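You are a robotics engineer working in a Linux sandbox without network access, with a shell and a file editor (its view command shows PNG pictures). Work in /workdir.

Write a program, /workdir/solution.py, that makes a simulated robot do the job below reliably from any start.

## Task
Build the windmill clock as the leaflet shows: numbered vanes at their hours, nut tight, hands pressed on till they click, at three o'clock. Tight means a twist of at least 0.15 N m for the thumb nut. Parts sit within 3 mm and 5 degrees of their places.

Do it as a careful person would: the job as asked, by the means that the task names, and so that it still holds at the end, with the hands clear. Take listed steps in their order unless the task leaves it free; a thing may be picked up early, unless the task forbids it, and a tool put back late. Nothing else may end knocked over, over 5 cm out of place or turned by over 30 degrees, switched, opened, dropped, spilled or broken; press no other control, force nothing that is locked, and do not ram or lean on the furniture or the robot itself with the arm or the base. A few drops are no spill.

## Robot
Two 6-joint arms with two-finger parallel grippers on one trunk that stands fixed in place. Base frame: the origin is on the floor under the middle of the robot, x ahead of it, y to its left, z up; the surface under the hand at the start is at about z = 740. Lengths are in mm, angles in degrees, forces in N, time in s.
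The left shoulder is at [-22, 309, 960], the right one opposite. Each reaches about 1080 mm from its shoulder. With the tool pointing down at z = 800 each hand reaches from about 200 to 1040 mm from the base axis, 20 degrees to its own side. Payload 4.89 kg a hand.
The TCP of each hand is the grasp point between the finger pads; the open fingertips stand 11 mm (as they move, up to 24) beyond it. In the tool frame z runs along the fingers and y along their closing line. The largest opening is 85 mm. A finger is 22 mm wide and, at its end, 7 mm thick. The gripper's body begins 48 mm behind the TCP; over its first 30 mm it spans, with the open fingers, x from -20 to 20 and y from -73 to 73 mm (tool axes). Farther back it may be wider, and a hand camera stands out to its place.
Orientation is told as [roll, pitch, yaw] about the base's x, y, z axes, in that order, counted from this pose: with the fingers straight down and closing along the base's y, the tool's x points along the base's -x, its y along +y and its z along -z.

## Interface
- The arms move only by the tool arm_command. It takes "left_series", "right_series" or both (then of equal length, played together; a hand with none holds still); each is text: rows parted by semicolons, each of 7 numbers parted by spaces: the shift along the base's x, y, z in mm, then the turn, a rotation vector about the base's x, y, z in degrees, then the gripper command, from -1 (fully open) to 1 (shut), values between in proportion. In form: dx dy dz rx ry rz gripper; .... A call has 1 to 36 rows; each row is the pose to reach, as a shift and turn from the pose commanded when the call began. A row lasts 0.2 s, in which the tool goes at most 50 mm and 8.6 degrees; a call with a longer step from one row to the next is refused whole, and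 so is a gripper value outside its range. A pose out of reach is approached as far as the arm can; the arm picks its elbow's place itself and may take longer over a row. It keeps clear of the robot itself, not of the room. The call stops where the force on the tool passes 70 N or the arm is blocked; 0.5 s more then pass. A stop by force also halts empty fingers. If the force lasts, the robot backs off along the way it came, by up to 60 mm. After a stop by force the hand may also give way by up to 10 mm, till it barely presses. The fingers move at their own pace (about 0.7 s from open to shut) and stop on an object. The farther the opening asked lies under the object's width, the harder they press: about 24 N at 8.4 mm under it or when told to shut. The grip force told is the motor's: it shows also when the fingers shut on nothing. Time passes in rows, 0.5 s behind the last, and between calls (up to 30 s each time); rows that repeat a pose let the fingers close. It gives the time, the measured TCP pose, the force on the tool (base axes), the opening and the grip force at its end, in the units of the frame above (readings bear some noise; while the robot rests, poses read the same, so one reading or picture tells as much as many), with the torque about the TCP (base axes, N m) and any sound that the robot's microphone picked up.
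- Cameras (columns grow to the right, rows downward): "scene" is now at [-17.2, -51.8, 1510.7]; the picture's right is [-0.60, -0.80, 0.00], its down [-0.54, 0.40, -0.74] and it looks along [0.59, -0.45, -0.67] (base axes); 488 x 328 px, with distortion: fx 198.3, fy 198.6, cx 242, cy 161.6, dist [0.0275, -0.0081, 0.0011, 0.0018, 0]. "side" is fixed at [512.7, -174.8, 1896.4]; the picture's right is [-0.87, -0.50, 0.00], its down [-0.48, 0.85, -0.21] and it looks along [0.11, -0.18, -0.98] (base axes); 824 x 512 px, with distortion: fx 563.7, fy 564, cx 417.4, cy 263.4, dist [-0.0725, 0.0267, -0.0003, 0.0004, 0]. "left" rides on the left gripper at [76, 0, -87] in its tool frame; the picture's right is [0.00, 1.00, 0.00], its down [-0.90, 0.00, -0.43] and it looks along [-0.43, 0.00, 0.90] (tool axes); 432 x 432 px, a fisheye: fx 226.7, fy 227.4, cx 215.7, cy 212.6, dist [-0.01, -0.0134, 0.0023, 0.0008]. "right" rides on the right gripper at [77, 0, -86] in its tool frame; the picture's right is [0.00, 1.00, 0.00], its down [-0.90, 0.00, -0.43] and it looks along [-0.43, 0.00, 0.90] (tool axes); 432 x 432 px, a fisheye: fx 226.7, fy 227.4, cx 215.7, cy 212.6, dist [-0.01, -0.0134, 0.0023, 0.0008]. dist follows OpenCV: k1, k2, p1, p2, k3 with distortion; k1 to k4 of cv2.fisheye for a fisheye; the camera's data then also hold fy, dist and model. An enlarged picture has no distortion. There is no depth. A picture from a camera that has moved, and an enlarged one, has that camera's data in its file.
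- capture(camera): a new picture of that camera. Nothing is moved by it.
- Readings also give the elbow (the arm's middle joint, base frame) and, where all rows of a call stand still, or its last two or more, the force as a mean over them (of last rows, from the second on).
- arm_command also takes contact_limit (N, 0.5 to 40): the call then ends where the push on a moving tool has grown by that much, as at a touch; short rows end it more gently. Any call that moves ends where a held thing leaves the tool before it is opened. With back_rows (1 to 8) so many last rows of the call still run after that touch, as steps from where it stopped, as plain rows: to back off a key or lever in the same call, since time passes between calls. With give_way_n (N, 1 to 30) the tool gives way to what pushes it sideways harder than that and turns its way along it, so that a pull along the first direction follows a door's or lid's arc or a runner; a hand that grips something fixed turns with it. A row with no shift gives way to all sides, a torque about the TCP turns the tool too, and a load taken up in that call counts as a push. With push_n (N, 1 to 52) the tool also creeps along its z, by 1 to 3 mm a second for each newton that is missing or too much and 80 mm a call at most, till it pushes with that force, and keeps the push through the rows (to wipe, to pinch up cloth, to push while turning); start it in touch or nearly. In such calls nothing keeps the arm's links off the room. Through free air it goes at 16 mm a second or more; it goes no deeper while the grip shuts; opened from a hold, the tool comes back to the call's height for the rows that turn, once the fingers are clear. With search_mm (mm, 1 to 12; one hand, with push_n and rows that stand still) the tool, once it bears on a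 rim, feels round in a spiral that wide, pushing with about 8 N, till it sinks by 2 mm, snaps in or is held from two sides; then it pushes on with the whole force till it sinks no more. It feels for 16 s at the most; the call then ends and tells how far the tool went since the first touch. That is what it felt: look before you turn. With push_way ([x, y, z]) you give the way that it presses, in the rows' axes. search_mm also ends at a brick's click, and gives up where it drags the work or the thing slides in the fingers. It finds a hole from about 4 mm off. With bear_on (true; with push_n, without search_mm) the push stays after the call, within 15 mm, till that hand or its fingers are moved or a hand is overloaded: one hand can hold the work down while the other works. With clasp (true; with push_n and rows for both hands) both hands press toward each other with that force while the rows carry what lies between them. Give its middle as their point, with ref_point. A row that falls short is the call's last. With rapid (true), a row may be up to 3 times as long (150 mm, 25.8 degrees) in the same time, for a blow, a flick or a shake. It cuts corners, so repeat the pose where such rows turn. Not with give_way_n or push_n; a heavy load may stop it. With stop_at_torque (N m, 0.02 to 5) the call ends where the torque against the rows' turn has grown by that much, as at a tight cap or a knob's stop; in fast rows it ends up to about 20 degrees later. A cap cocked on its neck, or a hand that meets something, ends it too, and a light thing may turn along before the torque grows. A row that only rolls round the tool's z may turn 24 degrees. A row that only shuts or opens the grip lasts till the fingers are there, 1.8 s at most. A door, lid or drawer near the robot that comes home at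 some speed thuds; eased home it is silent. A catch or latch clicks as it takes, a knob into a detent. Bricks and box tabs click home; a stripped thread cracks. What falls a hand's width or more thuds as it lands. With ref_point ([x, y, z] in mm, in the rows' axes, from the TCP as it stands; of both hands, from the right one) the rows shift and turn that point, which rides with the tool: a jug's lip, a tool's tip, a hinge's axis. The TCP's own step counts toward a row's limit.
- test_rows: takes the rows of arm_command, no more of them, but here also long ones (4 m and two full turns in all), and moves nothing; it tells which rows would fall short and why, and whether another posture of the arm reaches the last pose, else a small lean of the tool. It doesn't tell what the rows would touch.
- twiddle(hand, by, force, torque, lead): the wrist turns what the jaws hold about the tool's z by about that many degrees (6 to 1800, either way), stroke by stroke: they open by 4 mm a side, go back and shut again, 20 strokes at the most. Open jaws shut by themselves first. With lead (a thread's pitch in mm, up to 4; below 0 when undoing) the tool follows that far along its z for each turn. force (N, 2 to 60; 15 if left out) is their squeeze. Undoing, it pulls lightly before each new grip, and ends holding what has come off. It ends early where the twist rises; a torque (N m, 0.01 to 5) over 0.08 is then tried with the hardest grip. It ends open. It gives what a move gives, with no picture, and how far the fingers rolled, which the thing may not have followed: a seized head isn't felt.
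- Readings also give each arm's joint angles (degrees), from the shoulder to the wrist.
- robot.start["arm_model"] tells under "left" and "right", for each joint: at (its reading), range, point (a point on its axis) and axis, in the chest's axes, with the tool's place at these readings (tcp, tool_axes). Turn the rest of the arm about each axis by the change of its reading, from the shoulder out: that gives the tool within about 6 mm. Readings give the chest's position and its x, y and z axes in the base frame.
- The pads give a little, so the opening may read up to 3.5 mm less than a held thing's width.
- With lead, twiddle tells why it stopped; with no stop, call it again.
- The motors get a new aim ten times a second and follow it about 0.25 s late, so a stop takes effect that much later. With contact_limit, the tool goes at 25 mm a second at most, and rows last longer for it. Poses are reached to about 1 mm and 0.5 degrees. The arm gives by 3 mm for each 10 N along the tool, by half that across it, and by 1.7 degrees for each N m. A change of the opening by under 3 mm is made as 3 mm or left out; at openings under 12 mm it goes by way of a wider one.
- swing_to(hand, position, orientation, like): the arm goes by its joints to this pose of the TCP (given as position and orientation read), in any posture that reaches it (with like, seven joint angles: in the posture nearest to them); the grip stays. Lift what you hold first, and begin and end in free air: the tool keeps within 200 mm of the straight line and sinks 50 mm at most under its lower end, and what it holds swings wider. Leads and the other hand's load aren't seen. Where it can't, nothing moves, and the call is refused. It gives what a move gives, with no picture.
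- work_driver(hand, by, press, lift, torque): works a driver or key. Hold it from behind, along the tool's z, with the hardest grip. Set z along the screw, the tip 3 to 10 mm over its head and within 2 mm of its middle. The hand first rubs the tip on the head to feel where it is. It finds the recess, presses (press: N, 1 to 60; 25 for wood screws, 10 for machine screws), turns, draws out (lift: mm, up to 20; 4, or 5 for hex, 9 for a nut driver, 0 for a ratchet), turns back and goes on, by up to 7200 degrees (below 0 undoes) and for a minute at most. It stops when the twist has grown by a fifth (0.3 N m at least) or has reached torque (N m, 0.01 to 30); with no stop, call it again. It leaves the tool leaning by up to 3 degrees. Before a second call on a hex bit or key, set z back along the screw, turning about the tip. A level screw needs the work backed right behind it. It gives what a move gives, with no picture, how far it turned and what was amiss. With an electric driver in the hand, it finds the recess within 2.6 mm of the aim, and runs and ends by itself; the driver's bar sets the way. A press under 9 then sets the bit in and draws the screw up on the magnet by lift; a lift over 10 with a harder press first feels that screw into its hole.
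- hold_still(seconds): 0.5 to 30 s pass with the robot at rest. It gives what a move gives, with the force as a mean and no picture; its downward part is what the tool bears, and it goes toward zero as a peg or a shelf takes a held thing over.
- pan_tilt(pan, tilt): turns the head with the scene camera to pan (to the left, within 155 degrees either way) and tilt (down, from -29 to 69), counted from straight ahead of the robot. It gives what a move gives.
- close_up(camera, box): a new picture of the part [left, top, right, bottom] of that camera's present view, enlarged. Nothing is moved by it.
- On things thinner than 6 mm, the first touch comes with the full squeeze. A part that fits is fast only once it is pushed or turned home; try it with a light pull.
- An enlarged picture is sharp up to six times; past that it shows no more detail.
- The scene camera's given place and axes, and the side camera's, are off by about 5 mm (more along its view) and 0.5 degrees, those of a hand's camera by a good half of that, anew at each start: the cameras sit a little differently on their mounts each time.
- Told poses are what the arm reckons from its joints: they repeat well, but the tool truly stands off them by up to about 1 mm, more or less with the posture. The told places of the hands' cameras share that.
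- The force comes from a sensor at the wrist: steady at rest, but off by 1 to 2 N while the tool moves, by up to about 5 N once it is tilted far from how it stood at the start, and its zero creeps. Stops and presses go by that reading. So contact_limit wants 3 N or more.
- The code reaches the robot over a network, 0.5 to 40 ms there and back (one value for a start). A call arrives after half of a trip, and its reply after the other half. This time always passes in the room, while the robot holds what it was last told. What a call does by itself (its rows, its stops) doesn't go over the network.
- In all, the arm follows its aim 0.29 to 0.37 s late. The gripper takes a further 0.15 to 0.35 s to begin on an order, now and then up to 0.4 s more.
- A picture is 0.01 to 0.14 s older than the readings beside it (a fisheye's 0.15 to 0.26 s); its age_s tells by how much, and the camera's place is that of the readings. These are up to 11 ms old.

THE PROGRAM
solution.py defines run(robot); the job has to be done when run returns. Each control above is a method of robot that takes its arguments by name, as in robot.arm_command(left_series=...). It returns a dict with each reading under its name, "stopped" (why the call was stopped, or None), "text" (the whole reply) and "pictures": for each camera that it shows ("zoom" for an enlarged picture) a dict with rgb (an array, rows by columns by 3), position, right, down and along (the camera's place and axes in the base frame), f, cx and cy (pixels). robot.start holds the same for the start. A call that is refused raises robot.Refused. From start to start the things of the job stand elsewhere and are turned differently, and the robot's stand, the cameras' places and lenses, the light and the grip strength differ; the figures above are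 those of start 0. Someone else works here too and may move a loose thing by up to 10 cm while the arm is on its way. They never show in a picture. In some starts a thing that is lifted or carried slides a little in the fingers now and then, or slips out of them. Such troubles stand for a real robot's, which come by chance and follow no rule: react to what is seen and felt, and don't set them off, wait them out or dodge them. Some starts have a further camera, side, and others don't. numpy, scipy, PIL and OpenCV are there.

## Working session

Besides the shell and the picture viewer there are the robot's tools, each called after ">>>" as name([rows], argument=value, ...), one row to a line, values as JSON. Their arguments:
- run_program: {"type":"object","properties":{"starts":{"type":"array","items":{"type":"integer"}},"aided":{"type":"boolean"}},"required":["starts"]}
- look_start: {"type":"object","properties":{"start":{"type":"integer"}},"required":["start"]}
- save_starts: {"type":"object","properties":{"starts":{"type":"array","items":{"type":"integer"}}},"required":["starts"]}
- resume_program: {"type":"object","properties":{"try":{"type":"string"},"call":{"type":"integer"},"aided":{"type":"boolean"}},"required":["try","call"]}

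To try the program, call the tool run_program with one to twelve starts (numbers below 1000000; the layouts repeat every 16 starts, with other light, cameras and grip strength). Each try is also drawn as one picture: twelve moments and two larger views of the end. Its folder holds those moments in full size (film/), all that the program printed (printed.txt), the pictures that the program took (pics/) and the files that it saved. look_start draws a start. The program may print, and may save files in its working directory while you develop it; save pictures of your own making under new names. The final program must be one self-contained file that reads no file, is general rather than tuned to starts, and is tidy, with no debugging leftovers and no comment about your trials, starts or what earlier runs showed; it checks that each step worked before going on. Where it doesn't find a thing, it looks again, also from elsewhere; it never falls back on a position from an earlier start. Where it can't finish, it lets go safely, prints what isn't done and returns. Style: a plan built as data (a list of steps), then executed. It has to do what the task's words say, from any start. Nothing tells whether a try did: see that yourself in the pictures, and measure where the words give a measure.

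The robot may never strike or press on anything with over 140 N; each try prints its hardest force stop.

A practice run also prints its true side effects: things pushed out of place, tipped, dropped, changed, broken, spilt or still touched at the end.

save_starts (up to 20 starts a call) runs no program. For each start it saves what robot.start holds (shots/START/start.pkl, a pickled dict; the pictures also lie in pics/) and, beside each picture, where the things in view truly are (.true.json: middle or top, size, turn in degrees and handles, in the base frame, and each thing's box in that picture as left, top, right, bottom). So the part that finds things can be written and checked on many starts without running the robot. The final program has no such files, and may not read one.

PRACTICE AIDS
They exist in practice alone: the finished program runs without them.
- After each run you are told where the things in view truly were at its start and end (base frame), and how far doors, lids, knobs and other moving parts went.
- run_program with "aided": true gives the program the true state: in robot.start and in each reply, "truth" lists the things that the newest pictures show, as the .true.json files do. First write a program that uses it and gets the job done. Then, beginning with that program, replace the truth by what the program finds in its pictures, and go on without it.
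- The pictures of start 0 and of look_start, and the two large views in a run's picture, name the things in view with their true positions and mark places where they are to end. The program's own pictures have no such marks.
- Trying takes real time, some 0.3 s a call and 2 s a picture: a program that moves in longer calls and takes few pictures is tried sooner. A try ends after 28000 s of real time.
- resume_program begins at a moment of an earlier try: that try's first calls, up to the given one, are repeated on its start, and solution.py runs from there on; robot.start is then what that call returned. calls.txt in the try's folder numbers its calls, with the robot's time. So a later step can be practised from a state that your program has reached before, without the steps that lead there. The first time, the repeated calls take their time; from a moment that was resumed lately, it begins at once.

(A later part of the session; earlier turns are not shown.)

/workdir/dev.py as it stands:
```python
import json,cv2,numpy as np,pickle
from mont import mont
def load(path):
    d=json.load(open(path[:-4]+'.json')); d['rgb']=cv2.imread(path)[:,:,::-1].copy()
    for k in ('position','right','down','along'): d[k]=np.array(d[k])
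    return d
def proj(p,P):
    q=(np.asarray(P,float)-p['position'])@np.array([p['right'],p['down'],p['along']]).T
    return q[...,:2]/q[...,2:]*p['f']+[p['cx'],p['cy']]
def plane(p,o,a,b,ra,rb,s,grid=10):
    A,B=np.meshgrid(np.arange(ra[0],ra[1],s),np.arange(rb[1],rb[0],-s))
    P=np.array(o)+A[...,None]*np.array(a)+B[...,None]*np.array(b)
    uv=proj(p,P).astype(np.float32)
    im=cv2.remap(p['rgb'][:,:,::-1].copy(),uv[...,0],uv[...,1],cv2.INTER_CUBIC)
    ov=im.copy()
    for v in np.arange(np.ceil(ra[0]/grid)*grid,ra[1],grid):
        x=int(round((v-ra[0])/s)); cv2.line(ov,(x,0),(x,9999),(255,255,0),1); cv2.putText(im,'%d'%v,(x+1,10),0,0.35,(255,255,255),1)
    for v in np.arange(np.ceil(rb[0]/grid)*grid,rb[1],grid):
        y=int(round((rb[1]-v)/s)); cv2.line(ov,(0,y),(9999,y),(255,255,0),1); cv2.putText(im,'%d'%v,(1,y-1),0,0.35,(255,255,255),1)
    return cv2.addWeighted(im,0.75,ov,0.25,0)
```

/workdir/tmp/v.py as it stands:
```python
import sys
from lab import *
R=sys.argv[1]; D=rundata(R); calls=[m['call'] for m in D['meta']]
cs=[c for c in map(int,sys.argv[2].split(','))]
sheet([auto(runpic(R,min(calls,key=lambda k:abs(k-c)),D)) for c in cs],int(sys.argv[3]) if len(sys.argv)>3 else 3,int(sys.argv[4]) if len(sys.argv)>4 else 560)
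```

```bash
cd /workdir && cat src/g_job.py; cat exp/dev.py mk.sh
```

```text
# ---------------------------------------------------------------- the work

class Load:
    """A part in an arm's fingers, meant for this hour; hold is its pose in the tool frame."""

    def __init__(self, arm, kind, hour, hold):
        self.arm, self.kind, self.hour, self.hold, self.width = arm, kind, hour, hold, arm.width

    @property
    def pose(self):
        return self.arm.pose @ self.hold

    @property
    def stance(self):
        """The part's pose as it first touches flat ground, with the fingertips level."""
        tool = inv(self.hold)
        closing = tool[:3, 1]
        levelled = turn(*unit(np.cross((0, 0, 1), closing)) * np.degrees(np.arcsin(closing[2])))
        points = np.vstack([MODELS[self.kind].shape.points, apply(tool, gripper(round(self.width)).points)])
        return shift(z=-apply(levelled, points)[:, 2].min()) @ levelled

    @property
    def is_lost(self):
        return self.arm.width < 0.55 * self.width


class Job:
    """The steps of the plan and the moves that they are made of."""

    TRIES = 7
    STANDOFF = 45.0    # the hand looks at a part from this far before its grasp
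    MOST_DRAW = 40.0   # the frame is drawn no farther than this, unless neither arm reaches it then
    BEARING = 4.5      # aiming this much too low makes the arm press with about 9 N
    TIGHT = 0.15       # N m
    FIRM_PUSH = 32.0   # N

    def __init__(self, robot):
        self.link = Link(robot)
        self.scene = Scene(self.link)
        self.planner = Planner(self.scene)
        self.load = None

    # ------------------------------------------------------------ taking and carrying

    def approach(self, kind, hour):
        """Brings open fingers over a part of this kind, until it is seen to lie as was thought."""
        for _ in range(6):
            self.scene.find(kind)
            part, arm, grasp, direct = self.planner.choose(kind, hour)
            if grasp is None:
                part = self.scene.examine(part, self.scene.view(part.middle, 280))
                if part and self.planner.choose(kind, hour)[2] is None:
                    self.rake(part)
                continue
            if not arm.calibrated:
                self.scene.calibrate(arm)
            arm.opening = grasp.opening
            self.scene.travel(arm, arm.within_reach(part.pose @ grasp.tool @ shift(z=-self.STANDOFF)))
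            seen = self.scene.examine(part, arm)
            if seen and seen.kind == kind and abs(difference(seen.pose, part.pose)).max() < 2.5:
                return seen, arm, grasp, direct
        raise Trouble(f"the {kind} is not seen well enough to be grasped")

    def rake(self, part):
        """Draws a part that cannot be grasped where it lies toward the wheel, with shut fingers."""
        try:
            arm, tool, stroke = self.planner.raking(part)
        finally:
            self.scene.lose(part)
        arm.opening = 0
        self.scene.travel(arm, shift(z=25) @ tool)
        self.planner.failures.append(tool)
        if not arm.move(tool, step=4, contact_limit=5):
            arm.move(shift(*stroke) @ tool, step=5, contact_limit=8)
        arm.move(shift(*-0.05 * stroke) @ arm.aim, shift(z=30) @ arm.aim)

    def take(self, kind, hour):
        """Picks up a part of this kind. Tells whether the grasp is fit for its seat."""
        part, arm, grasp, direct = self.approach(kind, hour)
        tool = part.pose @ grasp.tool
        arm.move(tool @ shift(z=-24))
        arm.move(tool, step=5, contact_limit=7)
        if norm(difference(tool, arm.pose)[:3]) < 3:
            arm.set_opening(0)
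        if abs(arm.width - grasp.width) > 4:
            self.planner.failures.append(tool)
            arm.set_opening(grasp.opening)
            arm.move(arm.within_reach(tool @ shift(z=-self.STANDOFF)))
            raise Trouble(f"the fingers did not get hold of the {kind}")
        self.scene.loose.remove(part)
        self.load = Load(arm, kind, hour, inv(arm.pose) @ part.pose)
        return direct

    def carry(self, pose):
        """Brings the load to this pose."""
        load = self.load
        if load.arm.move(*self.planner.route(load, pose @ inv(load.hold))) or load.is_lost:
            raise Trouble(f"the {load.kind} slipped or met something on its way")

    def measure_load(self, also=np.empty((0, 3))):
        """Finds how the load sits in the fingers. Returns the picture, which also shows these points."""
        load, shape = self.load, MODELS[self.load.kind].shape
        points = apply(load.pose, shape.points)
        pictures = [load.arm.picture(np.vstack([around(points, 8), also]))]
        match = fit(shape, load.pose, pictures, FLAT, 5)
        if match.score < 0.8:
            slid = [load.arm.pose @ shift(x, 0, z) @ turn(y=pitch) @ load.hold
                    for x in (0, -8, 8) for z in (0, 4) for pitch in (0, -12, 12)]
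            other = best_of(fit(shape, guess, pictures, FREE, 5) for guess in slid)
            match = other if other.score > match.score + 0.1 else match
        if match.score < 0.45:
            raise Trouble(f"the {load.kind} is not seen in the fingers")
        load.hold = inv(load.arm.pose) @ match.pose
        return pictures

    def let_go(self):
        """Opens the fingers and draws back. Returns the part as it should lie now."""
        load, self.load = self.load, None
        part, arm = Part(load.kind, load.pose), load.arm
        arm.set_opening(max(arm.width, load.width) + RELEASE)
        arm.move(arm.aim @ shift(z=-15), arm.within_reach(arm.aim @ shift(z=-self.STANDOFF)))
        return part

    def set_down(self):
        """Lays the load on a free place of the board."""
        load, spot = self.load, self.planner.free_spot(self.load)
        self.carry(shift(z=18) @ spot @ load.stance)
        load.arm.move(shift(z=-6) @ spot @ load.stance @ inv(load.hold), step=3, contact_limit=4)
        self.let_go()
        self.scene.loose.append(Part(load.kind, spot))

    # ------------------------------------------------------------ seating

    def bring(self, kind, hour):
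        """Fetches a part and lines it up over its seat. Returns the seat in the wheel's frame."""
        for other in [part.kind for part in self.scene.loose if part.kind != kind and self.scene.on_wheel(part)]:
            self.take(other, 12)
            self.set_down()
        for _ in range(4):
            if self.take(kind, hour):
                goal = inv(self.scene.wheel) @ self.planner.best_seat(self.load)
                self.carry(self.scene.wheel @ shift(z=MODELS[kind].rise) @ goal)
                self.line_up(goal)
                return goal
            self.set_down()
        raise Trouble(f"the {kind} cannot be brought to its place")

    def measure_both(self):
        """Takes the poses of the load and of the wheel under it from one picture."""
        pictures = self.measure_load(box(self.scene.wheel @ shift(z=20), 60, 60, 0))
        self.scene.track_wheel(pictures, MODELS[self.load.kind].shape.at(self.load.pose))

    def line_up(self, goal):
        """Holds the load right over its seat."""
        load, model = self.load, MODELS[self.load.kind]
        for _ in range(4):
            self.measure_both()
            tool = self.scene.wheel @ shift(z=model.rise) @ goal @ inv(load.hold)
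            if not load.arm.reaches(tool, 2, 174) or lean(tool) > model.most_lean + 4:
                raise Trouble(f"the {load.kind} sits askew in the fingers")
            if abs(difference(tool, load.arm.pose)).max() < 1.5:
                return
            load.arm.move(tool)
        raise Trouble(f"the {load.kind} does not stay in line with its place")

    def settle(self, goal, leeway):
        """Lowers the load to within the leeway of its seat.

        Where it catches, it is lowered once more; a round part then feels for the spindle.
        Failing that, it is lifted and lined up anew.
        """
        load, arm, model = self.load, self.load.arm, MODELS[self.load.kind]
        for _ in range(3):
            seated = self.scene.wheel @ goal
            tool = seated @ inv(load.hold)
            for feel in (False, False, model is not VANE_MODEL):
                if feel:
                    arm.follow([arm.aim], push_n=9, push_way=[0, 0, -1], search_mm=3)
                else:
                    arm.move(shift(z=arm.pose[2, 3] - tool[2, 3] - 1) @ tool, shift(z=-1.5) @ tool,
                             step=3, contact_limit=9)
                if load.is_lost:
                    raise Trouble(f"the {load.kind} slipped out of the fingers")
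                if load.pose[2, 3] - seated[2, 3] < leeway:
                    return
            arm.move(shift(z=model.rise) @ tool)
            self.line_up(goal)
        raise Trouble(f"the {load.kind} does not go down on its place")

    def look_at_seat(self, arm, part):
        """Returns a picture of the part on the wheel, and takes the wheel's pose from it."""
        scene = self.scene
        pictures = [arm.picture(np.vstack([around(part.points, 10), box(scene.wheel @ shift(z=20), 70, 70, 0)]))]
        scene.track_wheel(pictures, part.model.shape.at(part.pose))
        return pictures

    def release(self, rise=0.0):
        """Lets go of the load, which counts as loose until it is seen on its seat, or by rise above it."""
        scene, arm, hour = self.scene, self.load.arm, self.load.hour
        part = self.let_go()
        scene.loose.append(part)
        if not scene.is_seated(part.kind, hour, self.look_at_seat(arm, part), rise):
            raise Trouble(f"the {part.kind} does not sit on its place")
        scene.loose.remove(part)

    # ------------------------------------------------------------ turning and pressing

    def wring(self, arm, grip, twist):
        """Grips the nut, bears down so that the frame cannot turn along, twists and opens again."""
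        arm.move(grip)
        arm.set_opening(0)
        try:
            if abs(arm.width - 26.5) > 3:
                raise Trouble("the fingers did not get hold of the nut")
            arm.move(shift(z=-self.BEARING) @ grip, step=2.5)
            return twist(arm)
        finally:
            arm.move(shift(z=self.BEARING) @ arm.aim)
            arm.set_opening(38)

    def run_down(self, arm):
        """Turns the nut as far as the wrist goes. Tells whether it met its seat."""
        return arm.move(shift(z=-THREAD_PITCH * 300 / 360) @ arm.aim @ turn(z=300), stop_at_torque=0.15)

    def nip_up(self, arm):
        """Turns the nut by degrees until it is well tight. Returns the twist that it has borne."""
        zero, twists = arm.read("torque")[2], [0, 0]
        while twists[-2] < 2 * self.TIGHT - 0.04 and len(twists) < 18:
            arm.move(arm.aim @ turn(z=3))
            twists = sorted(twists + [arm.read("torque")[2] - zero])
        return twists[-2]

    def point(self, goal):
        """Turns the clock hand that rests on the spindle until it points at its hour."""
        load = self.load
        for _ in range(4):
            self.measure_both()
            off, hub = wrapped(heading(self.scene.wheel @ goal) - heading(load.pose)), load.pose[:3, 3]
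            if abs(off) < 1.2 or self.link.clicked:
                return
            load.arm.move(shift(*hub) @ turn(z=off) @ shift(*-hub) @ load.arm.aim)
        raise Trouble(f"the {load.kind} does not point at its hour")

    def push_home(self, arm):
        """Pushes straight down, harder and harder, until a click is heard or something gives."""
        start, floor = arm.aim, arm.pose[2, 3] - 3.5
        for depth in np.arange(2, 24, 2):
            if not self.link.clicked and arm.read("wrist_force")[2] < self.FIRM_PUSH and arm.pose[2, 3] > floor:
                arm.move(shift(z=-depth) @ start)
        arm.move(shift(z=arm.pose[2, 3] - start[2, 3]) @ start)

    def press_hub(self, arm, hand):
        """Presses a clock hand home with a fingertip on either side of the spindle."""
        arm.opening = 8
        tool = level(*hand.pose[:3, 3], heading(arm.aim @ DOWN)) @ shift(z=9.5 + fingertip(8)) @ DOWN
        arm.move(shift(z=20) @ tool)
        arm.move(shift(z=-2) @ tool, step=3, contact_limit=4)
        self.push_home(arm)
        arm.move(arm.within_reach(shift(z=self.STANDOFF) @ tool))

    # ------------------------------------------------------------ the steps

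    def look_round(self, *_):
        self.scene.spot_wheel()
        for station in self.scene.STATIONS[:2]:
            self.scene.survey(*station)

    def draw_frame_near(self, *_):
        """Draws the frame a little nearer by its rim, if an upright hand does not reach over the spindle."""
        scene = self.scene

        def shortfall(arm):
            return arm.SPARE_REACH + 2 - arm.posture(scene.wheel @ shift(z=110) @ DOWN).spare

        scene.find("nut")
        nut = next(part for part in scene.loose if part.kind == "nut")
        arm = min(scene.arms, key=lambda arm: (max(shortfall(arm), self.MOST_DRAW), norm(nut.middle - arm.base)))
        if shortfall(arm) > 0:
            tool, arm.opening = self.planner.rim_grasp(arm), 34
            draw = shift(*(shortfall(arm) + 2) * unit((arm.base - scene.wheel[:3, 3]) * (1, 1, 0)))
            scene.travel(arm, shift(z=35) @ tool)
            if not arm.move(tool, step=5, contact_limit=7):
                arm.set_opening(0)
                arm.move(draw @ tool, step=4)
                arm.set_opening(34)
            arm.move(shift(z=35) @ arm.aim)
            scene.find_wheel()
            if shortfall(arm) > 2:
                raise Trouble("the frame did not come along")

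    def set_vane(self, kind, hour):
        self.settle(self.bring(kind, hour), 6.0)
        self.release()
        self.scene.mounted.append((kind, hour))

    def check_vanes(self, *_):
        """Looks the vanes over; one that has left its seat is set again in the next attempt."""
        scene = self.scene
        for action, kind, hour in PLAN:
            if action == "set_vane" and (kind, hour) not in scene.mounted:
                self.set_vane(kind, hour)
        amiss = scene.amiss()
        if amiss:
            scene.mounted = [place for place in scene.mounted if place not in amiss]
            scene.leads.append(scene.wheel[:3, 3])
            raise Trouble(f"not on their seats: {amiss}")

    def set_cover(self, kind, hour):
        self.settle(self.bring(kind, hour), 12.0)
        self.release()
        self.scene.mounted.append((kind, hour))

    def start_nut(self, kind, hour):
        self.settle(self.bring(kind, hour), THREAD_LENGTH + 3)
        self.release(THREAD_LENGTH)

    def tighten_nut(self, kind, hour):
        scene = self.scene
        nut = Part(kind, scene.wheel @ seat(kind, hour))
        grip = nut.pose @ shift(z=2.8 + fingertip(26)) @ DOWN
        arm = max(scene.arms, key=lambda arm: (min(arm.posture(grip).spare, arm.SPARE_REACH), arm is scene.working))
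        grip, arm.opening = grip @ turn(z=arm.posture(grip).roll - 155), 38
        scene.travel(arm, shift(z=30) @ grip)
        twist = 0.0
        for _ in range(12):
            if twist < self.TIGHT + 0.04 and self.wring(arm, grip, self.run_down):
                twist = self.wring(arm, grip, self.nip_up)
        arm.move(arm.within_reach(shift(z=35) @ arm.aim))
        if twist < self.TIGHT + 0.04 or not scene.is_seated(kind, hour, self.look_at_seat(arm, nut)):
            raise Trouble("the nut is not tight on the cover")
        scene.mounted.append((kind, hour))
        print(f"The nut is tight: it bore {twist:.2f} N m.")

    def press_hand(self, kind, hour):
        """A hand that has clicked is fast: from then on it is never lifted again."""
        goal = self.bring(kind, hour)
        arm, self.link.heard = self.load.arm, ""
        try:
            self.settle(goal, 3.0)
            self.point(goal)
            self.push_home(arm)
        except Trouble:
            if not self.link.clicked:
                raise
        if not self.link.clicked:
            self.release()
            self.press_hub(arm, Part(kind, self.scene.wheel @ goal))
        if not self.link.clicked:
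            self.scene.loose.append(Part(kind, self.scene.wheel @ goal))
            raise Trouble(f"the {kind} did not click")
        if self.load:
            self.let_go()
        self.scene.mounted.append((kind, hour))

    def check_clock(self, *_):
        amiss = self.scene.amiss()
        if amiss:
            raise Trouble(f"not on their seats: {amiss}")

    # ------------------------------------------------------------ going through the plan

    def free_hand(self):
        if self.load and self.load.is_lost:
            self.scene.leads.append(self.let_go().middle)
        elif self.load:
            self.set_down()

    def recover(self):
        """Frees the hand after a step went wrong, and takes a fresh look at the wheel."""
        self.free_hand()
        if self.scene.wheel is not None:
            self.scene.find_wheel()

    def attempt(self, step):
        """Tries a step until it has worked, or too often."""
        for attempt in range(self.TRIES):
            try:
                if attempt:
                    self.recover()
                getattr(self, step.action)(step.kind, step.hour)
                return True
            except Trouble as trouble:
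                print(f"{describe(step)}: {trouble}")
        return False

    def withdraw(self):
        """Lets go of what is still held and takes both hands clear of the work."""
        for move in (self.free_hand, *(functools.partial(self.scene.park, arm) for arm in self.scene.arms)):
            try:
                move()
            except Trouble as trouble:
                print(f"withdrawing: {trouble}")


def describe(step):
    return step.action.replace("_", " ") + (f" ({step.kind} at {step.hour})" if step.kind else "")


def run(robot):
    job, steps = Job(robot), list(PLAN)
    while steps and job.attempt(steps[0]):
        steps.pop(0)
    job.withdraw()
    print("Not done: " + ", ".join(map(describe, steps)) if steps else "The clock is built.")


# ======================= development harness (not part of the solution)
import time as _time, pickle as _pickle, traceback as _tb, sys as _sys, json as _json, os as _os
_LOG=open('log.txt','w',buffering=1); _META=[]; _STATES={}; _T0=_time.time()
def ps(T): return '[%.1f %.1f %.1f | yaw %.1f lean %.1f]'%(*T[:3,3],heading(T),lean(T))
def pd(v): return '('+' '.join('%.1f'%x for x in v)+')'
def log(*a): print(*a,file=_LOG)
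class Spy:
    def __init__(s, robot, n=0):
        s._r=robot; s.start=robot.start; s.Refused=robot.Refused; s.last=robot.start; s.n=n
    def __getattr__(s, name):
        f=getattr(s._r,name)
        def call(**kw):
            fr=_sys._getframe(1); names=[]
            while fr and len(names)<40: names.append(fr.f_code.co_name); fr=fr.f_back
            tag='<'.join([n for n in names if n not in ('call','follow','move','picture','<lambda>','<listcomp>','wrapper','travel','<genexpr>')][:2])
            try: r=f(**kw)
            except s.Refused as e: log('REFUSED',name,tag,e); raise
            s.n+=1
            if name in ('close_up','capture'):
                d=dict(list(r['pictures'].values())[0]); d.pop('rgb'); c=kw['camera']; d.update(cam=c,tag=tag,box=kw.get('box'),call=s.n)
                if c in ('left','right'):
                    spin=Rotation.from_euler('xyz',s.last[c+'_orientation'],degrees=True).as_matrix()
                    d.update(tool=rigid(spin,s.last[c+'_position'])@DOWN,width=s.last[c+'_width'])
                    d['mount']=[a.camera.mount for a in _JOB.scene.arms if a.side==c][0]
                    d.update(wheel=_JOB.scene.wheel,board=_JOB.scene.board,mounted=list(_JOB.scene.mounted),loose=[(p.kind,p.pose) for p in _JOB.scene.loose],
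                             load=_JOB.load and (_JOB.load.kind,_JOB.load.hold))
                _META.append(d); log('#%d'%s.n,'pic',c,tag)
            else:
                s.last=r; h=kw.get('hand') or ('left' if 'left_series' in kw else 'right' if 'right_series' in kw else (_JOB.scene.working.side if _JOB.scene.working else 'right'))
                opts={k:v for k,v in kw.items() if not k.endswith('series') and k!='hand'}
                if name!='hold_still' or r.get('heard') or r['stopped'] or 'nut' in tag or 'press' in tag:
                    log('#%d'%s.n,'t%.0f/%.0f'%(r['t'],_time.time()-_T0),name[:4],h[0],tag,opts or '',pd(r[h+'_position']),pd(r[h+'_orientation']),'w',r[h+'_width'],'F',pd(r.get(h+'_mean force',r[h+'_wrist_force'])),'Mz',r[h+'_torque'][2],
                        r.get('heard') or '',('STOP '+r['stopped'][:150]) if r['stopped'] else '')
                extra=[l for l in r['text'].split('\n') if not any(l.startswith(k) for k in ('left','right','t:','chest','head','heard','stopped'))]
                if extra and any(extra): log('   text:',' / '.join(extra)[:500])
            return r
        return call
_fit=fit
def fit(shape,guess,pictures,slack,reach,others=Shape(),calibrate=False):
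    m=_fit(shape,guess,pictures,slack,reach,others,calibrate); who=_sys._getframe(1).f_code.co_name
    if who=='<genexpr>': who=_sys._getframe(2).f_code.co_name
    if who in ('measure_load','track_wheel','is_seated','survey'): log('     fit',who,len(shape.points),'%.2f'%m.score,ps(m.pose),pd(difference(m.pose,guess)))
    return m
def _wrap(cls,name,show):
    f=getattr(cls,name)
    def wrapper(self,*a,**k):
        t=_time.process_time(); r=f(self,*a,**k); log('  ==',name,show(self,a,r),'cpu %.1f'%(_time.process_time()-t)); return r
    setattr(cls,name,wrapper)
_wrap(Scene,'survey',lambda s,a,r:(a,[(p.kind,ps(p.pose),round(p.score,2)) for p in s.loose]))
_wrap(Scene,'examine',lambda s,a,r:r and (r.kind,ps(r.pose),round(r.score,2),pd(difference(r.pose,a[0].pose))))
_wrap(Scene,'calibrate',lambda s,a,r:(ps(s.wheel),pd(difference(a[0].camera.mount,np.eye(4)))))
_wrap(Scene,'find_wheel',lambda s,a,r:ps(s.wheel))
_wrap(Planner,'choose',lambda s,a,r:r[2] and (a,ps(r[0].pose),r[1].side,ps(r[2].tool),r[2].cost,r[2].width,r[2].opening,r[3]))
_wrap(Planner,'free_spot',lambda s,a,r:ps(r))
_wrap(Job,'settle',lambda s,a,r:'%.1f'%(s.load.pose[2,3]-(s.scene.wheel@a[0])[2,3]))
_wrap(Job,'point',lambda s,a,r:pd(difference(s.load.pose,s.scene.wheel@a[0])))
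def _state(job):
    S=job.scene
    return dict(wheel=S.wheel,board=S.board,mounted=list(S.mounted),loose=[(p.kind,p.pose,p.score) for p in S.loose],leads=list(S.leads),working=S.working and S.working.side,
        arms={a.side:dict(aim=a.aim,opening=a.opening,mount=a.camera.mount,calibrated=a.calibrated) for a in S.arms},
        load=job.load and (job.load.arm.side,job.load.kind,job.load.hour,job.load.hold))
def _restore(job,st):
    S=job.scene; A={a.side:a for a in S.arms}
    S.wheel,S.board,S.mounted,S.leads,S.working=st['wheel'],st['board'],st['mounted'],st['leads'],A.get(st['working'])
    S.loose=[Part(*p) for p in st['loose']]
    for k,v in st['arms'].items(): a=A[k]; a.aim,a.opening,a.camera.mount,a.calibrated=v['aim'],v['opening'],v['mount'],v['calibrated']
    if st['load']: job.load=Load(A[st['load'][0]],*st['load'][1:])
def checkpoint(job,index):
    spy=job.link.robot; _STATES[spy.n]=dict(_state(job),index=index,reading={k:v for k,v in spy.last.items() if k!='pictures'})
    _pickle.dump(dict(states=_STATES,meta=_META,start=spy.start),open('dev.pkl','wb'))
STOP_AT=None; RESUME=None; EXPERIMENT=None
def run(robot):
    global _JOB
    index=0
    if RESUME:
        old=_pickle.load(open('/workdir/runs/%s/dev.pkl'%RESUME[0],'rb')); st=old['states'][RESUME[1]]
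        spy=Spy(robot,RESUME[1]); spy.start=old['start']; job=_JOB=Job(spy); spy.last=job.link.reading=st['reading']; _restore(job,st); index=RESUME[2] if len(RESUME)>2 else st['index']
    else:
        spy=Spy(robot); job=_JOB=Job(spy)
    try:
        if EXPERIMENT: EXPERIMENT(job)
        else:
            while index<len(PLAN) and PLAN[index].action!=STOP_AT:
                checkpoint(job,index); log('STEP',index,describe(PLAN[index]),'call',spy.n)
                if not job.attempt(PLAN[index]): break
                index+=1
            checkpoint(job,index); log('END',index,'call',spy.n)
            if index==len(PLAN) or PLAN[index].action!=STOP_AT: job.withdraw()
    except BaseException: print(_tb.format_exc()[-700:]); log(_tb.format_exc())
    checkpoint(job,index) if spy.n not in _STATES else None
    print('reached step',index,'of',len(PLAN),'calls',spy.n,'t',spy.last['t'],'real',int(_time.time()-_T0))
_print=print
def print(*a,**k):
    _print(*a,**k)
    if 'file' not in k: _print('PRINT',*a,file=_LOG)
_wrap(Planner,'raking',lambda s,a,r:(r[0].side,ps(r[1]),pd(r[2])))
_wrap(Scene,'amiss',lambda s,a,r:r)
_wrap(Job,'nip_up',lambda s,a,r:r)
#!/bin/bash
# mk.sh            -> final solution ; mk.sh dev 'python lines' [file] -> with harness
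cd /workdir
cat src/[a-g]_*.py > solution.py
if [ "$1" = dev ]; then cat exp/dev.py >> solution.py; [ -n "$3" ] && cat "$3" >> solution.py; echo "$2" >> solution.py; fi
python3 -m py_compile solution.py && wc -l solution.py
```

```bash
cd /workdir && grep -n "STEP\|PRINT" runs/032_start1/log.txt | head -60; sed -n '/^STEP 13/,$p' runs/032_start1/log.txt | cut -c1-260 | head -120
```

```text
1:STEP 0 look round call 0
52:STEP 1 draw frame near call 54
53:STEP 2 set vane (III at 3) call 54
71:STEP 3 set vane (VI at 6) call 68
90:STEP 4 set vane (IX at 9) call 83
113:STEP 5 set vane (plain at 1) call 101
132:STEP 6 set vane (plain at 2) call 116
150:STEP 7 set vane (plain at 4) call 130
169:STEP 8 set vane (plain at 5) call 145
188:STEP 9 set vane (plain at 7) call 160
207:STEP 10 set vane (plain at 8) call 175
225:STEP 11 set vane (plain at 10) call 189
243:STEP 12 set vane (plain at 11) call 203
274:STEP 13 check vanes call 228
295:STEP 14 set cover (cover at 12) call 247
329:PRINT set cover (cover at 12): the cover does not sit on its place
354:PRINT set cover (cover at 12): the cover does not sit on its place
379:PRINT set cover (cover at 12): the cover does not sit on its place
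404:PRINT set cover (cover at 12): the cover does not sit on its place
429:PRINT set cover (cover at 12): the cover does not sit on its place
462:PRINT set cover (cover at 12): the cover does not sit on its place
487:PRINT set cover (cover at 12): the cover does not sit on its place
490:PRINT reached step 14 of 20 calls 401 t 620.2 real 1105
STEP 13 check vanes call 228
#229 t370/610 arm_ l view<amiss  (830.9 13.0 939.0) (-6.3 -19.1 -6.2) w 45.6 F (0.0 -0.3 -1.1) Mz 0.0  
#230 t371/611 arm_ l view<amiss  (827.8 12.9 942.2) (-10.3 -17.4 2.1) w 45.6 F (0.0 -0.5 -0.6) Mz 0.01  
#232 pic left amiss<check_vanes
     fit track_wheel 4602 0.75 [834.9 -14.7 749.2 | yaw 0.3 lean 0.0] (-0.5 0.4 0.0 0.0 -0.0 -0.0)
#233 pic left confirms<amiss
#234 pic left confirms<amiss
#235 pic left confirms<amiss
#236 pic left confirms<amiss
#237 pic left confirms<amiss
#238 pic left confirms<amiss
#239 pic left confirms<amiss
#240 pic left confirms<amiss
#241 pic left confirms<amiss
#242 pic left confirms<amiss
#243 pic left confirms<amiss
#244 t377/642 arm_ l view<amiss  (814.5 22.1 939.5) (0.1 0.0 120.3) w 45.6 F (0.7 0.0 -0.3) Mz -0.01  
#246 pic left amiss<check_vanes
     fit track_wheel 4602 0.84 [834.8 -13.9 749.2 | yaw 0.2 lean 0.0] (-0.1 0.7 -0.0 0.0 0.0 -0.0)
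#247 pic left confirms<amiss
  == amiss [] cpu 0.7
STEP 14 set cover (cover at 12) call 247
  == choose (('cover', 12), '[939.3 -258.4 749.9 | yaw 4.6 lean 0.0]', 'right', '[-0.0 -0.0 28.8 | yaw -150.0 lean 0.0]', 0.0, 40, 56, np.True_) cpu 0.0
#248 t382/651 arm_ l park<approach  (440.0 356.2 1029.7) (-0.3 0.2 -0.1) w 45.6 F (1.0 -0.2 -0.5) Mz 0.0  
#249 t386/657 arm_ r approach<take  (938.5 -258.2 824.0) (0.2 -0.1 34.3) w 56.4 F (0.1 -0.7 0.1) Mz 0.0  
#251 pic right examine<approach
  == examine None cpu 0.8
#252 t390/664 arm_ r view<survey  (804.5 -273.4 1152.4) (1.9 -10.0 0.0) w 56.4 F (0.1 -0.6 -0.8) Mz 0.02  
#254 pic right survey<find
#255 pic right survey<find
#256 pic right survey<find
#257 pic right survey<find
     fit survey 834 0.85 [836.0 -13.5 749.2 | yaw -0.2 lean 0.0] (0.2 0.8 -0.0 0.0 0.0 -0.4)
  == survey ((np.float64(30.76040213720871), np.float64(-244.5029303572855), 0), [('hour hand', '[855.2 -364.0 749.2 | yaw -0.1 lean 0.0]', np.float64(0.84)), ('minute hand', '[855.0 -418.8 749.2 | yaw -0.2 lean 0.0]', np.float64(0.81)), ('cover', '[908.7 -205
  == choose (('cover', 12), '[908.7 -205.8 749.2 | yaw 5.2 lean 0.0]', 'right', '[0.0 0.0 28.8 | yaw 30.0 lean 0.0]', 0.0, 40, 56, np.True_) cpu 0.0
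#258 t406/693 arm_ r approach<take  (907.9 -205.4 823.2) (0.3 0.0 -144.7) w 56.4 F (0.4 -0.7 0.6) Mz -0.01  
#260 pic right examine<approach
  == examine ('cover', '[908.6 -205.9 749.2 | yaw 5.2 lean 0.0]', np.float64(0.68), '(-0.2 -0.1 0.0 -0.0 0.0 0.0)') cpu 1.1
#261 t409/698 arm_ r take<bring  (908.1 -205.5 802.5) (0.3 0.0 -144.7) w 56.4 F (0.2 -0.5 0.1) Mz 0.0  
#262 t411/700 arm_ r take<bring {'contact_limit': 7} (908.2 -205.5 778.4) (0.3 0.1 -144.7) w 56.4 F (0.2 -0.6 0.5) Mz -0.01  
#263 t412/704 arm_ r set_opening<take  (908.2 -205.5 778.6) (0.3 0.1 -144.7) w 39.6 F (0.3 -0.7 0.5) Mz -0.02  
#264 t415/715 arm_ r carry<bring  (833.6 -14.0 860.5) (0.4 0.1 -119.8) w 39.6 F (0.1 -0.5 -0.3) Mz -0.03  
#266 pic right measure_load<measure_both
     fit measure_load 292 0.60 [833.4 -13.9 831.0 | yaw 30.1 lean 0.1] (-0.7 0.2 0.0 -0.0 0.0 0.0)
     fit track_wheel 4602 0.66 [835.5 -14.5 749.2 | yaw -0.0 lean 0.0] (0.8 -0.6 0.0 0.0 0.0 -0.3)
#267 t418/721 arm_ r line_up<bring  (835.5 -15.0 860.7) (0.4 0.1 -119.8) w 39.6 F (0.0 -0.4 -0.2) Mz -0.03  
#269 pic right measure_load<measure_both
     fit measure_load 292 0.60 [835.3 -14.7 831.3 | yaw 30.1 lean 0.1] (-0.1 0.4 0.0 0.0 0.0 0.0)
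     fit track_wheel 4602 0.66 [835.6 -14.3 749.2 | yaw -0.0 lean 0.0] (0.1 0.1 0.0 0.0 0.0 -0.0)
#270 t423/737 arm_ r settle<set_cover {'contact_limit': 9} (836.1 -14.0 818.3) (0.9 0.3 -119.7) w 39.6 F (0.0 -0.7 1.5) Mz -0.01  STOP stopped in row 19 (right hand): the force on the tool changed by as much as was asked; the commanded pose now lies on the row
  == settle 9.9 cpu 0.1
#271 t424/741 arm_ r set_opening<let_go  (835.0 -14.8 817.7) (0.5 0.1 -119.7) w 48.5 F (0.3 -0.5 0.3) Mz -0.01  
#272 t426/743 arm_ r let_go<release  (835.4 -14.9 863.2) (0.5 0.1 -119.7) w 48.5 F (0.3 -0.9 -0.4) Mz -0.04  
#274 pic right look_at_seat<release
     fit track_wheel 4602 0.69 [835.7 -14.4 749.2 | yaw -0.1 lean 0.0] (0.1 -0.1 0.0 0.0 0.0 -0.0)
PRINT set cover (cover at 12): the cover does not sit on its place
#275 t429/749 arm_ r view<find_wheel  (817.1 -44.3 958.6) (0.2 0.0 -120.2) w 48.5 F (0.2 -0.7 -0.4) Mz -0.04  
#277 pic right find_wheel<recover
  == find_wheel [835.4 -14.3 749.2 | yaw -0.1 lean 0.0] cpu 2.1
  == choose (('cover', 12), '[836.1 -13.7 788.9 | yaw 30.2 lean 0.6]', 'right', '[0.0 0.0 28.8 | yaw 30.0 lean 0.0]', 0.0, 40, 56, np.True_) cpu 0.0
#278 t434/758 arm_ r approach<take  (835.0 -13.6 862.3) (0.6 0.2 -119.7) w 56.4 F (0.2 -0.8 0.5) Mz -0.01  
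#280 pic right examine<approach
  == examine ('cover', '[836.0 -14.8 785.7 | yaw 15.1 lean 6.1]', np.float64(0.6), '(-0.2 -1.1 -3.1 -4.2 -3.7 -15.2)') cpu 1.2
  == choose (('cover', 12), '[836.0 -14.8 785.7 | yaw 15.1 lean 6.1]', 'right', '[0.0 0.0 28.8 | yaw 30.0 lean 0.0]', 0.0, 40, 56, np.True_) cpu 0.0
#281 t438/765 arm_ r approach<take  (831.1 -8.5 858.8) (6.2 -0.9 -135.1) w 56.4 F (-0.2 -1.2 -0.2) Mz 0.02  
#283 pic right examine<approach
  == examine ('cover', '[836.2 -14.8 785.7 | yaw 15.1 lean 6.0]', np.float64(0.63), '(0.3 -0.0 0.0 0.1 -0.0 0.0)') cpu 1.8
#284 t442/774 arm_ r take<bring  (832.2 -10.6 838.1) (6.1 -0.9 -135.1) w 56.4 F (-0.2 -1.1 0.0) Mz -0.03  
#285 t444/776 arm_ r take<bring {'contact_limit': 7} (833.7 -12.5 814.1) (6.1 -0.9 -135.1) w 56.4 F (0.1 -1.0 0.0) Mz 0.0  
#286 t446/783 arm_ r set_opening<take  (833.9 -12.8 814.3) (6.2 -0.9 -135.1) w 39.3 F (0.3 -1.3 0.0) Mz 0.0  
#287 t447/787 arm_ r carry<bring  (834.6 -15.0 859.6) (0.4 -0.2 -120.2) w 39.3 F (0.3 -0.4 -0.5) Mz -0.02  
#289 pic right measure_load<measure_both
     fit measure_load 292 0.55 [834.6 -14.6 830.7 | yaw 29.8 lean 0.3] (-0.4 -0.1 0.0 -0.0 0.0 0.0)
     fit track_wheel 4602 0.66 [835.3 -14.3 749.2 | yaw -0.1 lean 0.0] (-0.1 0.0 0.0 0.0 0.0 0.0)
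#290 t453/804 arm_ r settle<set_cover {'contact_limit': 9} (835.4 -14.4 818.3) (0.7 0.0 -120.3) w 39.3 F (0.1 -0.7 1.8) Mz -0.01  STOP stopped in row 18 (right hand): the force on the tool changed by as much as was asked; the commanded pose now lies on the row
  == settle 10.6 cpu 0.0
#291 t454/807 arm_ r set_opening<let_go  (834.4 -14.5 817.1) (0.3 -0.3 -120.3) w 48.5 F (0.1 -0.6 0.9) Mz -0.02  
#292 t456/808 arm_ r let_go<release  (834.4 -14.4 862.6) (0.3 -0.3 -120.3) w 48.5 F (-0.1 -0.7 -0.1) Mz -0.03  
#294 pic right look_at_seat<release
     fit track_wheel 4602 0.69 [835.3 -14.0 749.2 | yaw -0.1 lean 0.0] (0.0 0.2 0.0 0.0 0.0 -0.0)
PRINT set cover (cover at 12): the cover does not sit on its place
#295 t459/814 arm_ r view<find_wheel  (816.6 -44.0 957.9) (0.3 -0.3 -120.3) w 48.5 F (0.2 -0.6 -0.1) Mz -0.03  
#297 pic right find_wheel<recover
  == find_wheel [835.0 -14.3 749.2 | yaw -0.1 lean 0.0] cpu 1.9
  == choose (('cover', 12), '[835.6 -14.1 789.6 | yaw 29.7 lean 0.5]', 'right', '[0.0 0.0 28.8 | yaw 30.0 lean 0.0]', 0.0, 40, 56, np.True_) cpu 0.0
#298 t463/821 arm_ r approach<take  (834.4 -13.9 862.6) (0.7 -0.1 -120.3) w 56.4 F (0.1 -1.0 0.2) Mz -0.02  
#300 pic right examine<approach
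  == examine ('cover', '[836.0 -14.5 785.1 | yaw 29.8 lean 6.2]', np.float64(0.6), '(0.3 -0.4 -4.5 -4.7 -3.5 -0.0)') cpu 1.2
  == choose (('cover', 12), '[836.0 -14.5 785.1 | yaw 29.8 lean 6.2]', 'right', '[0.0 0.0 28.8 | yaw 30.0 lean 0.0]', 0.0, 40, 56, np.True_) cpu 0.0
#301 t467/827 arm_ r approach<take  (829.6 -8.1 858.0) (5.9 -2.2 -120.4) w 56.4 F (0.0 -0.9 -0.5) Mz -0.02  
#303 pic right examine<approach
  == examine ('cover', '[835.8 -14.4 785.2 | yaw 29.8 lean 6.4]', np.float64(0.65), '(-0.2 0.1 0.0 -0.2 -0.1 -0.0)') cpu 2.2
#304 t471/835 arm_ r take<bring  (831.6 -9.7 837.1) (5.9 -2.1 -120.4) w 56.4 F (-0.2 -1.0 0.1) Mz 0.0  
#305 t473/838 arm_ r take<bring {'contact_limit': 7} (833.1 -12.0 812.9) (5.9 -2.1 -120.4) w 56.4 F (0.3 -1.1 -0.2) Mz -0.02  
#306 t475/844 arm_ r set_opening<take  (833.5 -12.2 813.3) (6.0 -2.1 -120.4) w 39.3 F (0.4 -1.0 -0.0) Mz -0.02  
#307 t477/848 arm_ r carry<bring  (833.8 -14.7 859.1) (0.3 0.3 -120.2) w 39.3 F (0.2 -0.5 -0.5) Mz -0.04  
#309 pic right measure_load<measure_both
     fit measure_load 292 0.58 [833.7 -14.9 830.7 | yaw 29.9 lean 0.4] (-0.6 -0.5 -0.0 0.0 -0.0 0.0)
     fit track_wheel 4602 0.66 [834.4 -14.2 749.2 | yaw -0.0 lean 0.0] (-0.6 0.1 0.0 0.0 0.0 0.1)
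#310 t482/861 arm_ r settle<set_cover {'contact_limit': 9} (834.7 -13.7 818.0) (0.7 0.2 -120.4) w 39.3 F (-0.2 -0.7 1.4) Mz -0.04  STOP stopped in row 18 (right hand): the force on the tool changed by as much as was asked; the commanded pose now lies on the ro
  == settle 10.7 cpu 0.0
#311 t484/865 arm_ r set_opening<let_go  (834.4 -13.7 817.3) (0.3 -0.1 -120.4) w 47.9 F (0.0 -0.6 0.7) Mz -0.02  
#312 t485/866 arm_ r let_go<release  (833.6 -13.4 863.0) (0.3 0.0 -120.4) w 47.9 F (0.0 -0.8 0.1) Mz -0.02  
#314 pic right look_at_seat<release
     fit track_wheel 4602 0.69 [834.3 -13.9 749.2 | yaw -0.1 lean 0.0] (-0.1 0.3 0.0 0.0 0.0 -0.0)
PRINT set cover (cover at 12): the cover does not sit on its place
#315 t488/871 arm_ r view<find_wheel  (815.4 -44.0 959.3) (0.3 0.0 -120.4) w 47.9 F (-0.1 -0.5 -0.2) Mz -0.03  
#317 pic right find_wheel<recover
  == find_wheel [834.2 -14.2 749.2 | yaw -0.1 lean 0.0] cpu 2.1
  == choose (('cover', 12), '[834.7 -14.1 789.7 | yaw 29.7 lean 0.7]', 'right', '[0.0 0.0 28.8 | yaw 30.0 lean 0.0]', 0.0, 40, 56, np.True_) cpu 0.0
#318 t493/879 arm_ r approach<take  (833.1 -13.4 862.6) (0.8 0.1 -120.3) w 55.9 F (0.2 -0.3 0.3) Mz -0.02  
#320 pic right examine<approach
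  == examine ('cover', '[834.9 -14.5 784.7 | yaw 29.7 lean 6.5]', np.float64(0.62), '(0.2 -0.4 -5.0 -5.3 -2.7 0.0)') cpu 1.9
  == choose (('cover', 12), '[834.9 -14.5 784.7 | yaw 29.7 lean 6.5]', 'right', '[0.0 0.0 28.8 | yaw 30.0 lean 0.0]', 0.0, 40, 56, np.True_) cpu 0.0
#321 t497/886 arm_ r approach<take  (830.3 -7.0 857.5) (5.7 -3.3 -120.4) w 55.9 F (-0.2 -1.2 -0.3) Mz -0.01  
#323 pic right examine<approach
  == examine ('cover', '[834.9 -14.5 785.2 | yaw 29.7 lean 6.5]', np.float64(0.62), '(-0.0 -0.0 0.5 0.1 -0.1 -0.0)') cpu 2.6
#324 t502/895 arm_ r take<bring  (831.1 -9.1 836.7) (6.1 -3.2 -120.5) w 55.9 F (0.0 -1.3 -0.2) Mz 0.0  
#325 t504/897 arm_ r take<bring {'contact_limit': 7} (832.4 -11.4 813.8) (6.1 -3.1 -120.5) w 55.9 F (-0.4 -1.1 -0.1) Mz 0.01  
#326 t506/904 arm_ r set_opening<take  (832.9 -11.6 814.1) (6.2 -3.1 -120.5) w 38.8 F (0.0 -1.2 0.1) Mz 0.01  
```

```bash
cd /workdir && python3 - 032_start1 232,237,254,257,266,274 3 560 < tmp/v.py; cat runs/032_start1/printed.txt | tail -40
```

```text
set cover (cover at 12): the cover does not sit on its place
set cover (cover at 12): the cover does not sit on its place
set cover (cover at 12): the cover does not sit on its place
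set cover (cover at 12): the cover does not sit on its place
set cover (cover at 12): the cover does not sit on its place
set cover (cover at 12): the cover does not sit on its place
set cover (cover at 12): the cover does not sit on its place
reached step 14 of 20 calls 401 t 620.2 real 1105
```

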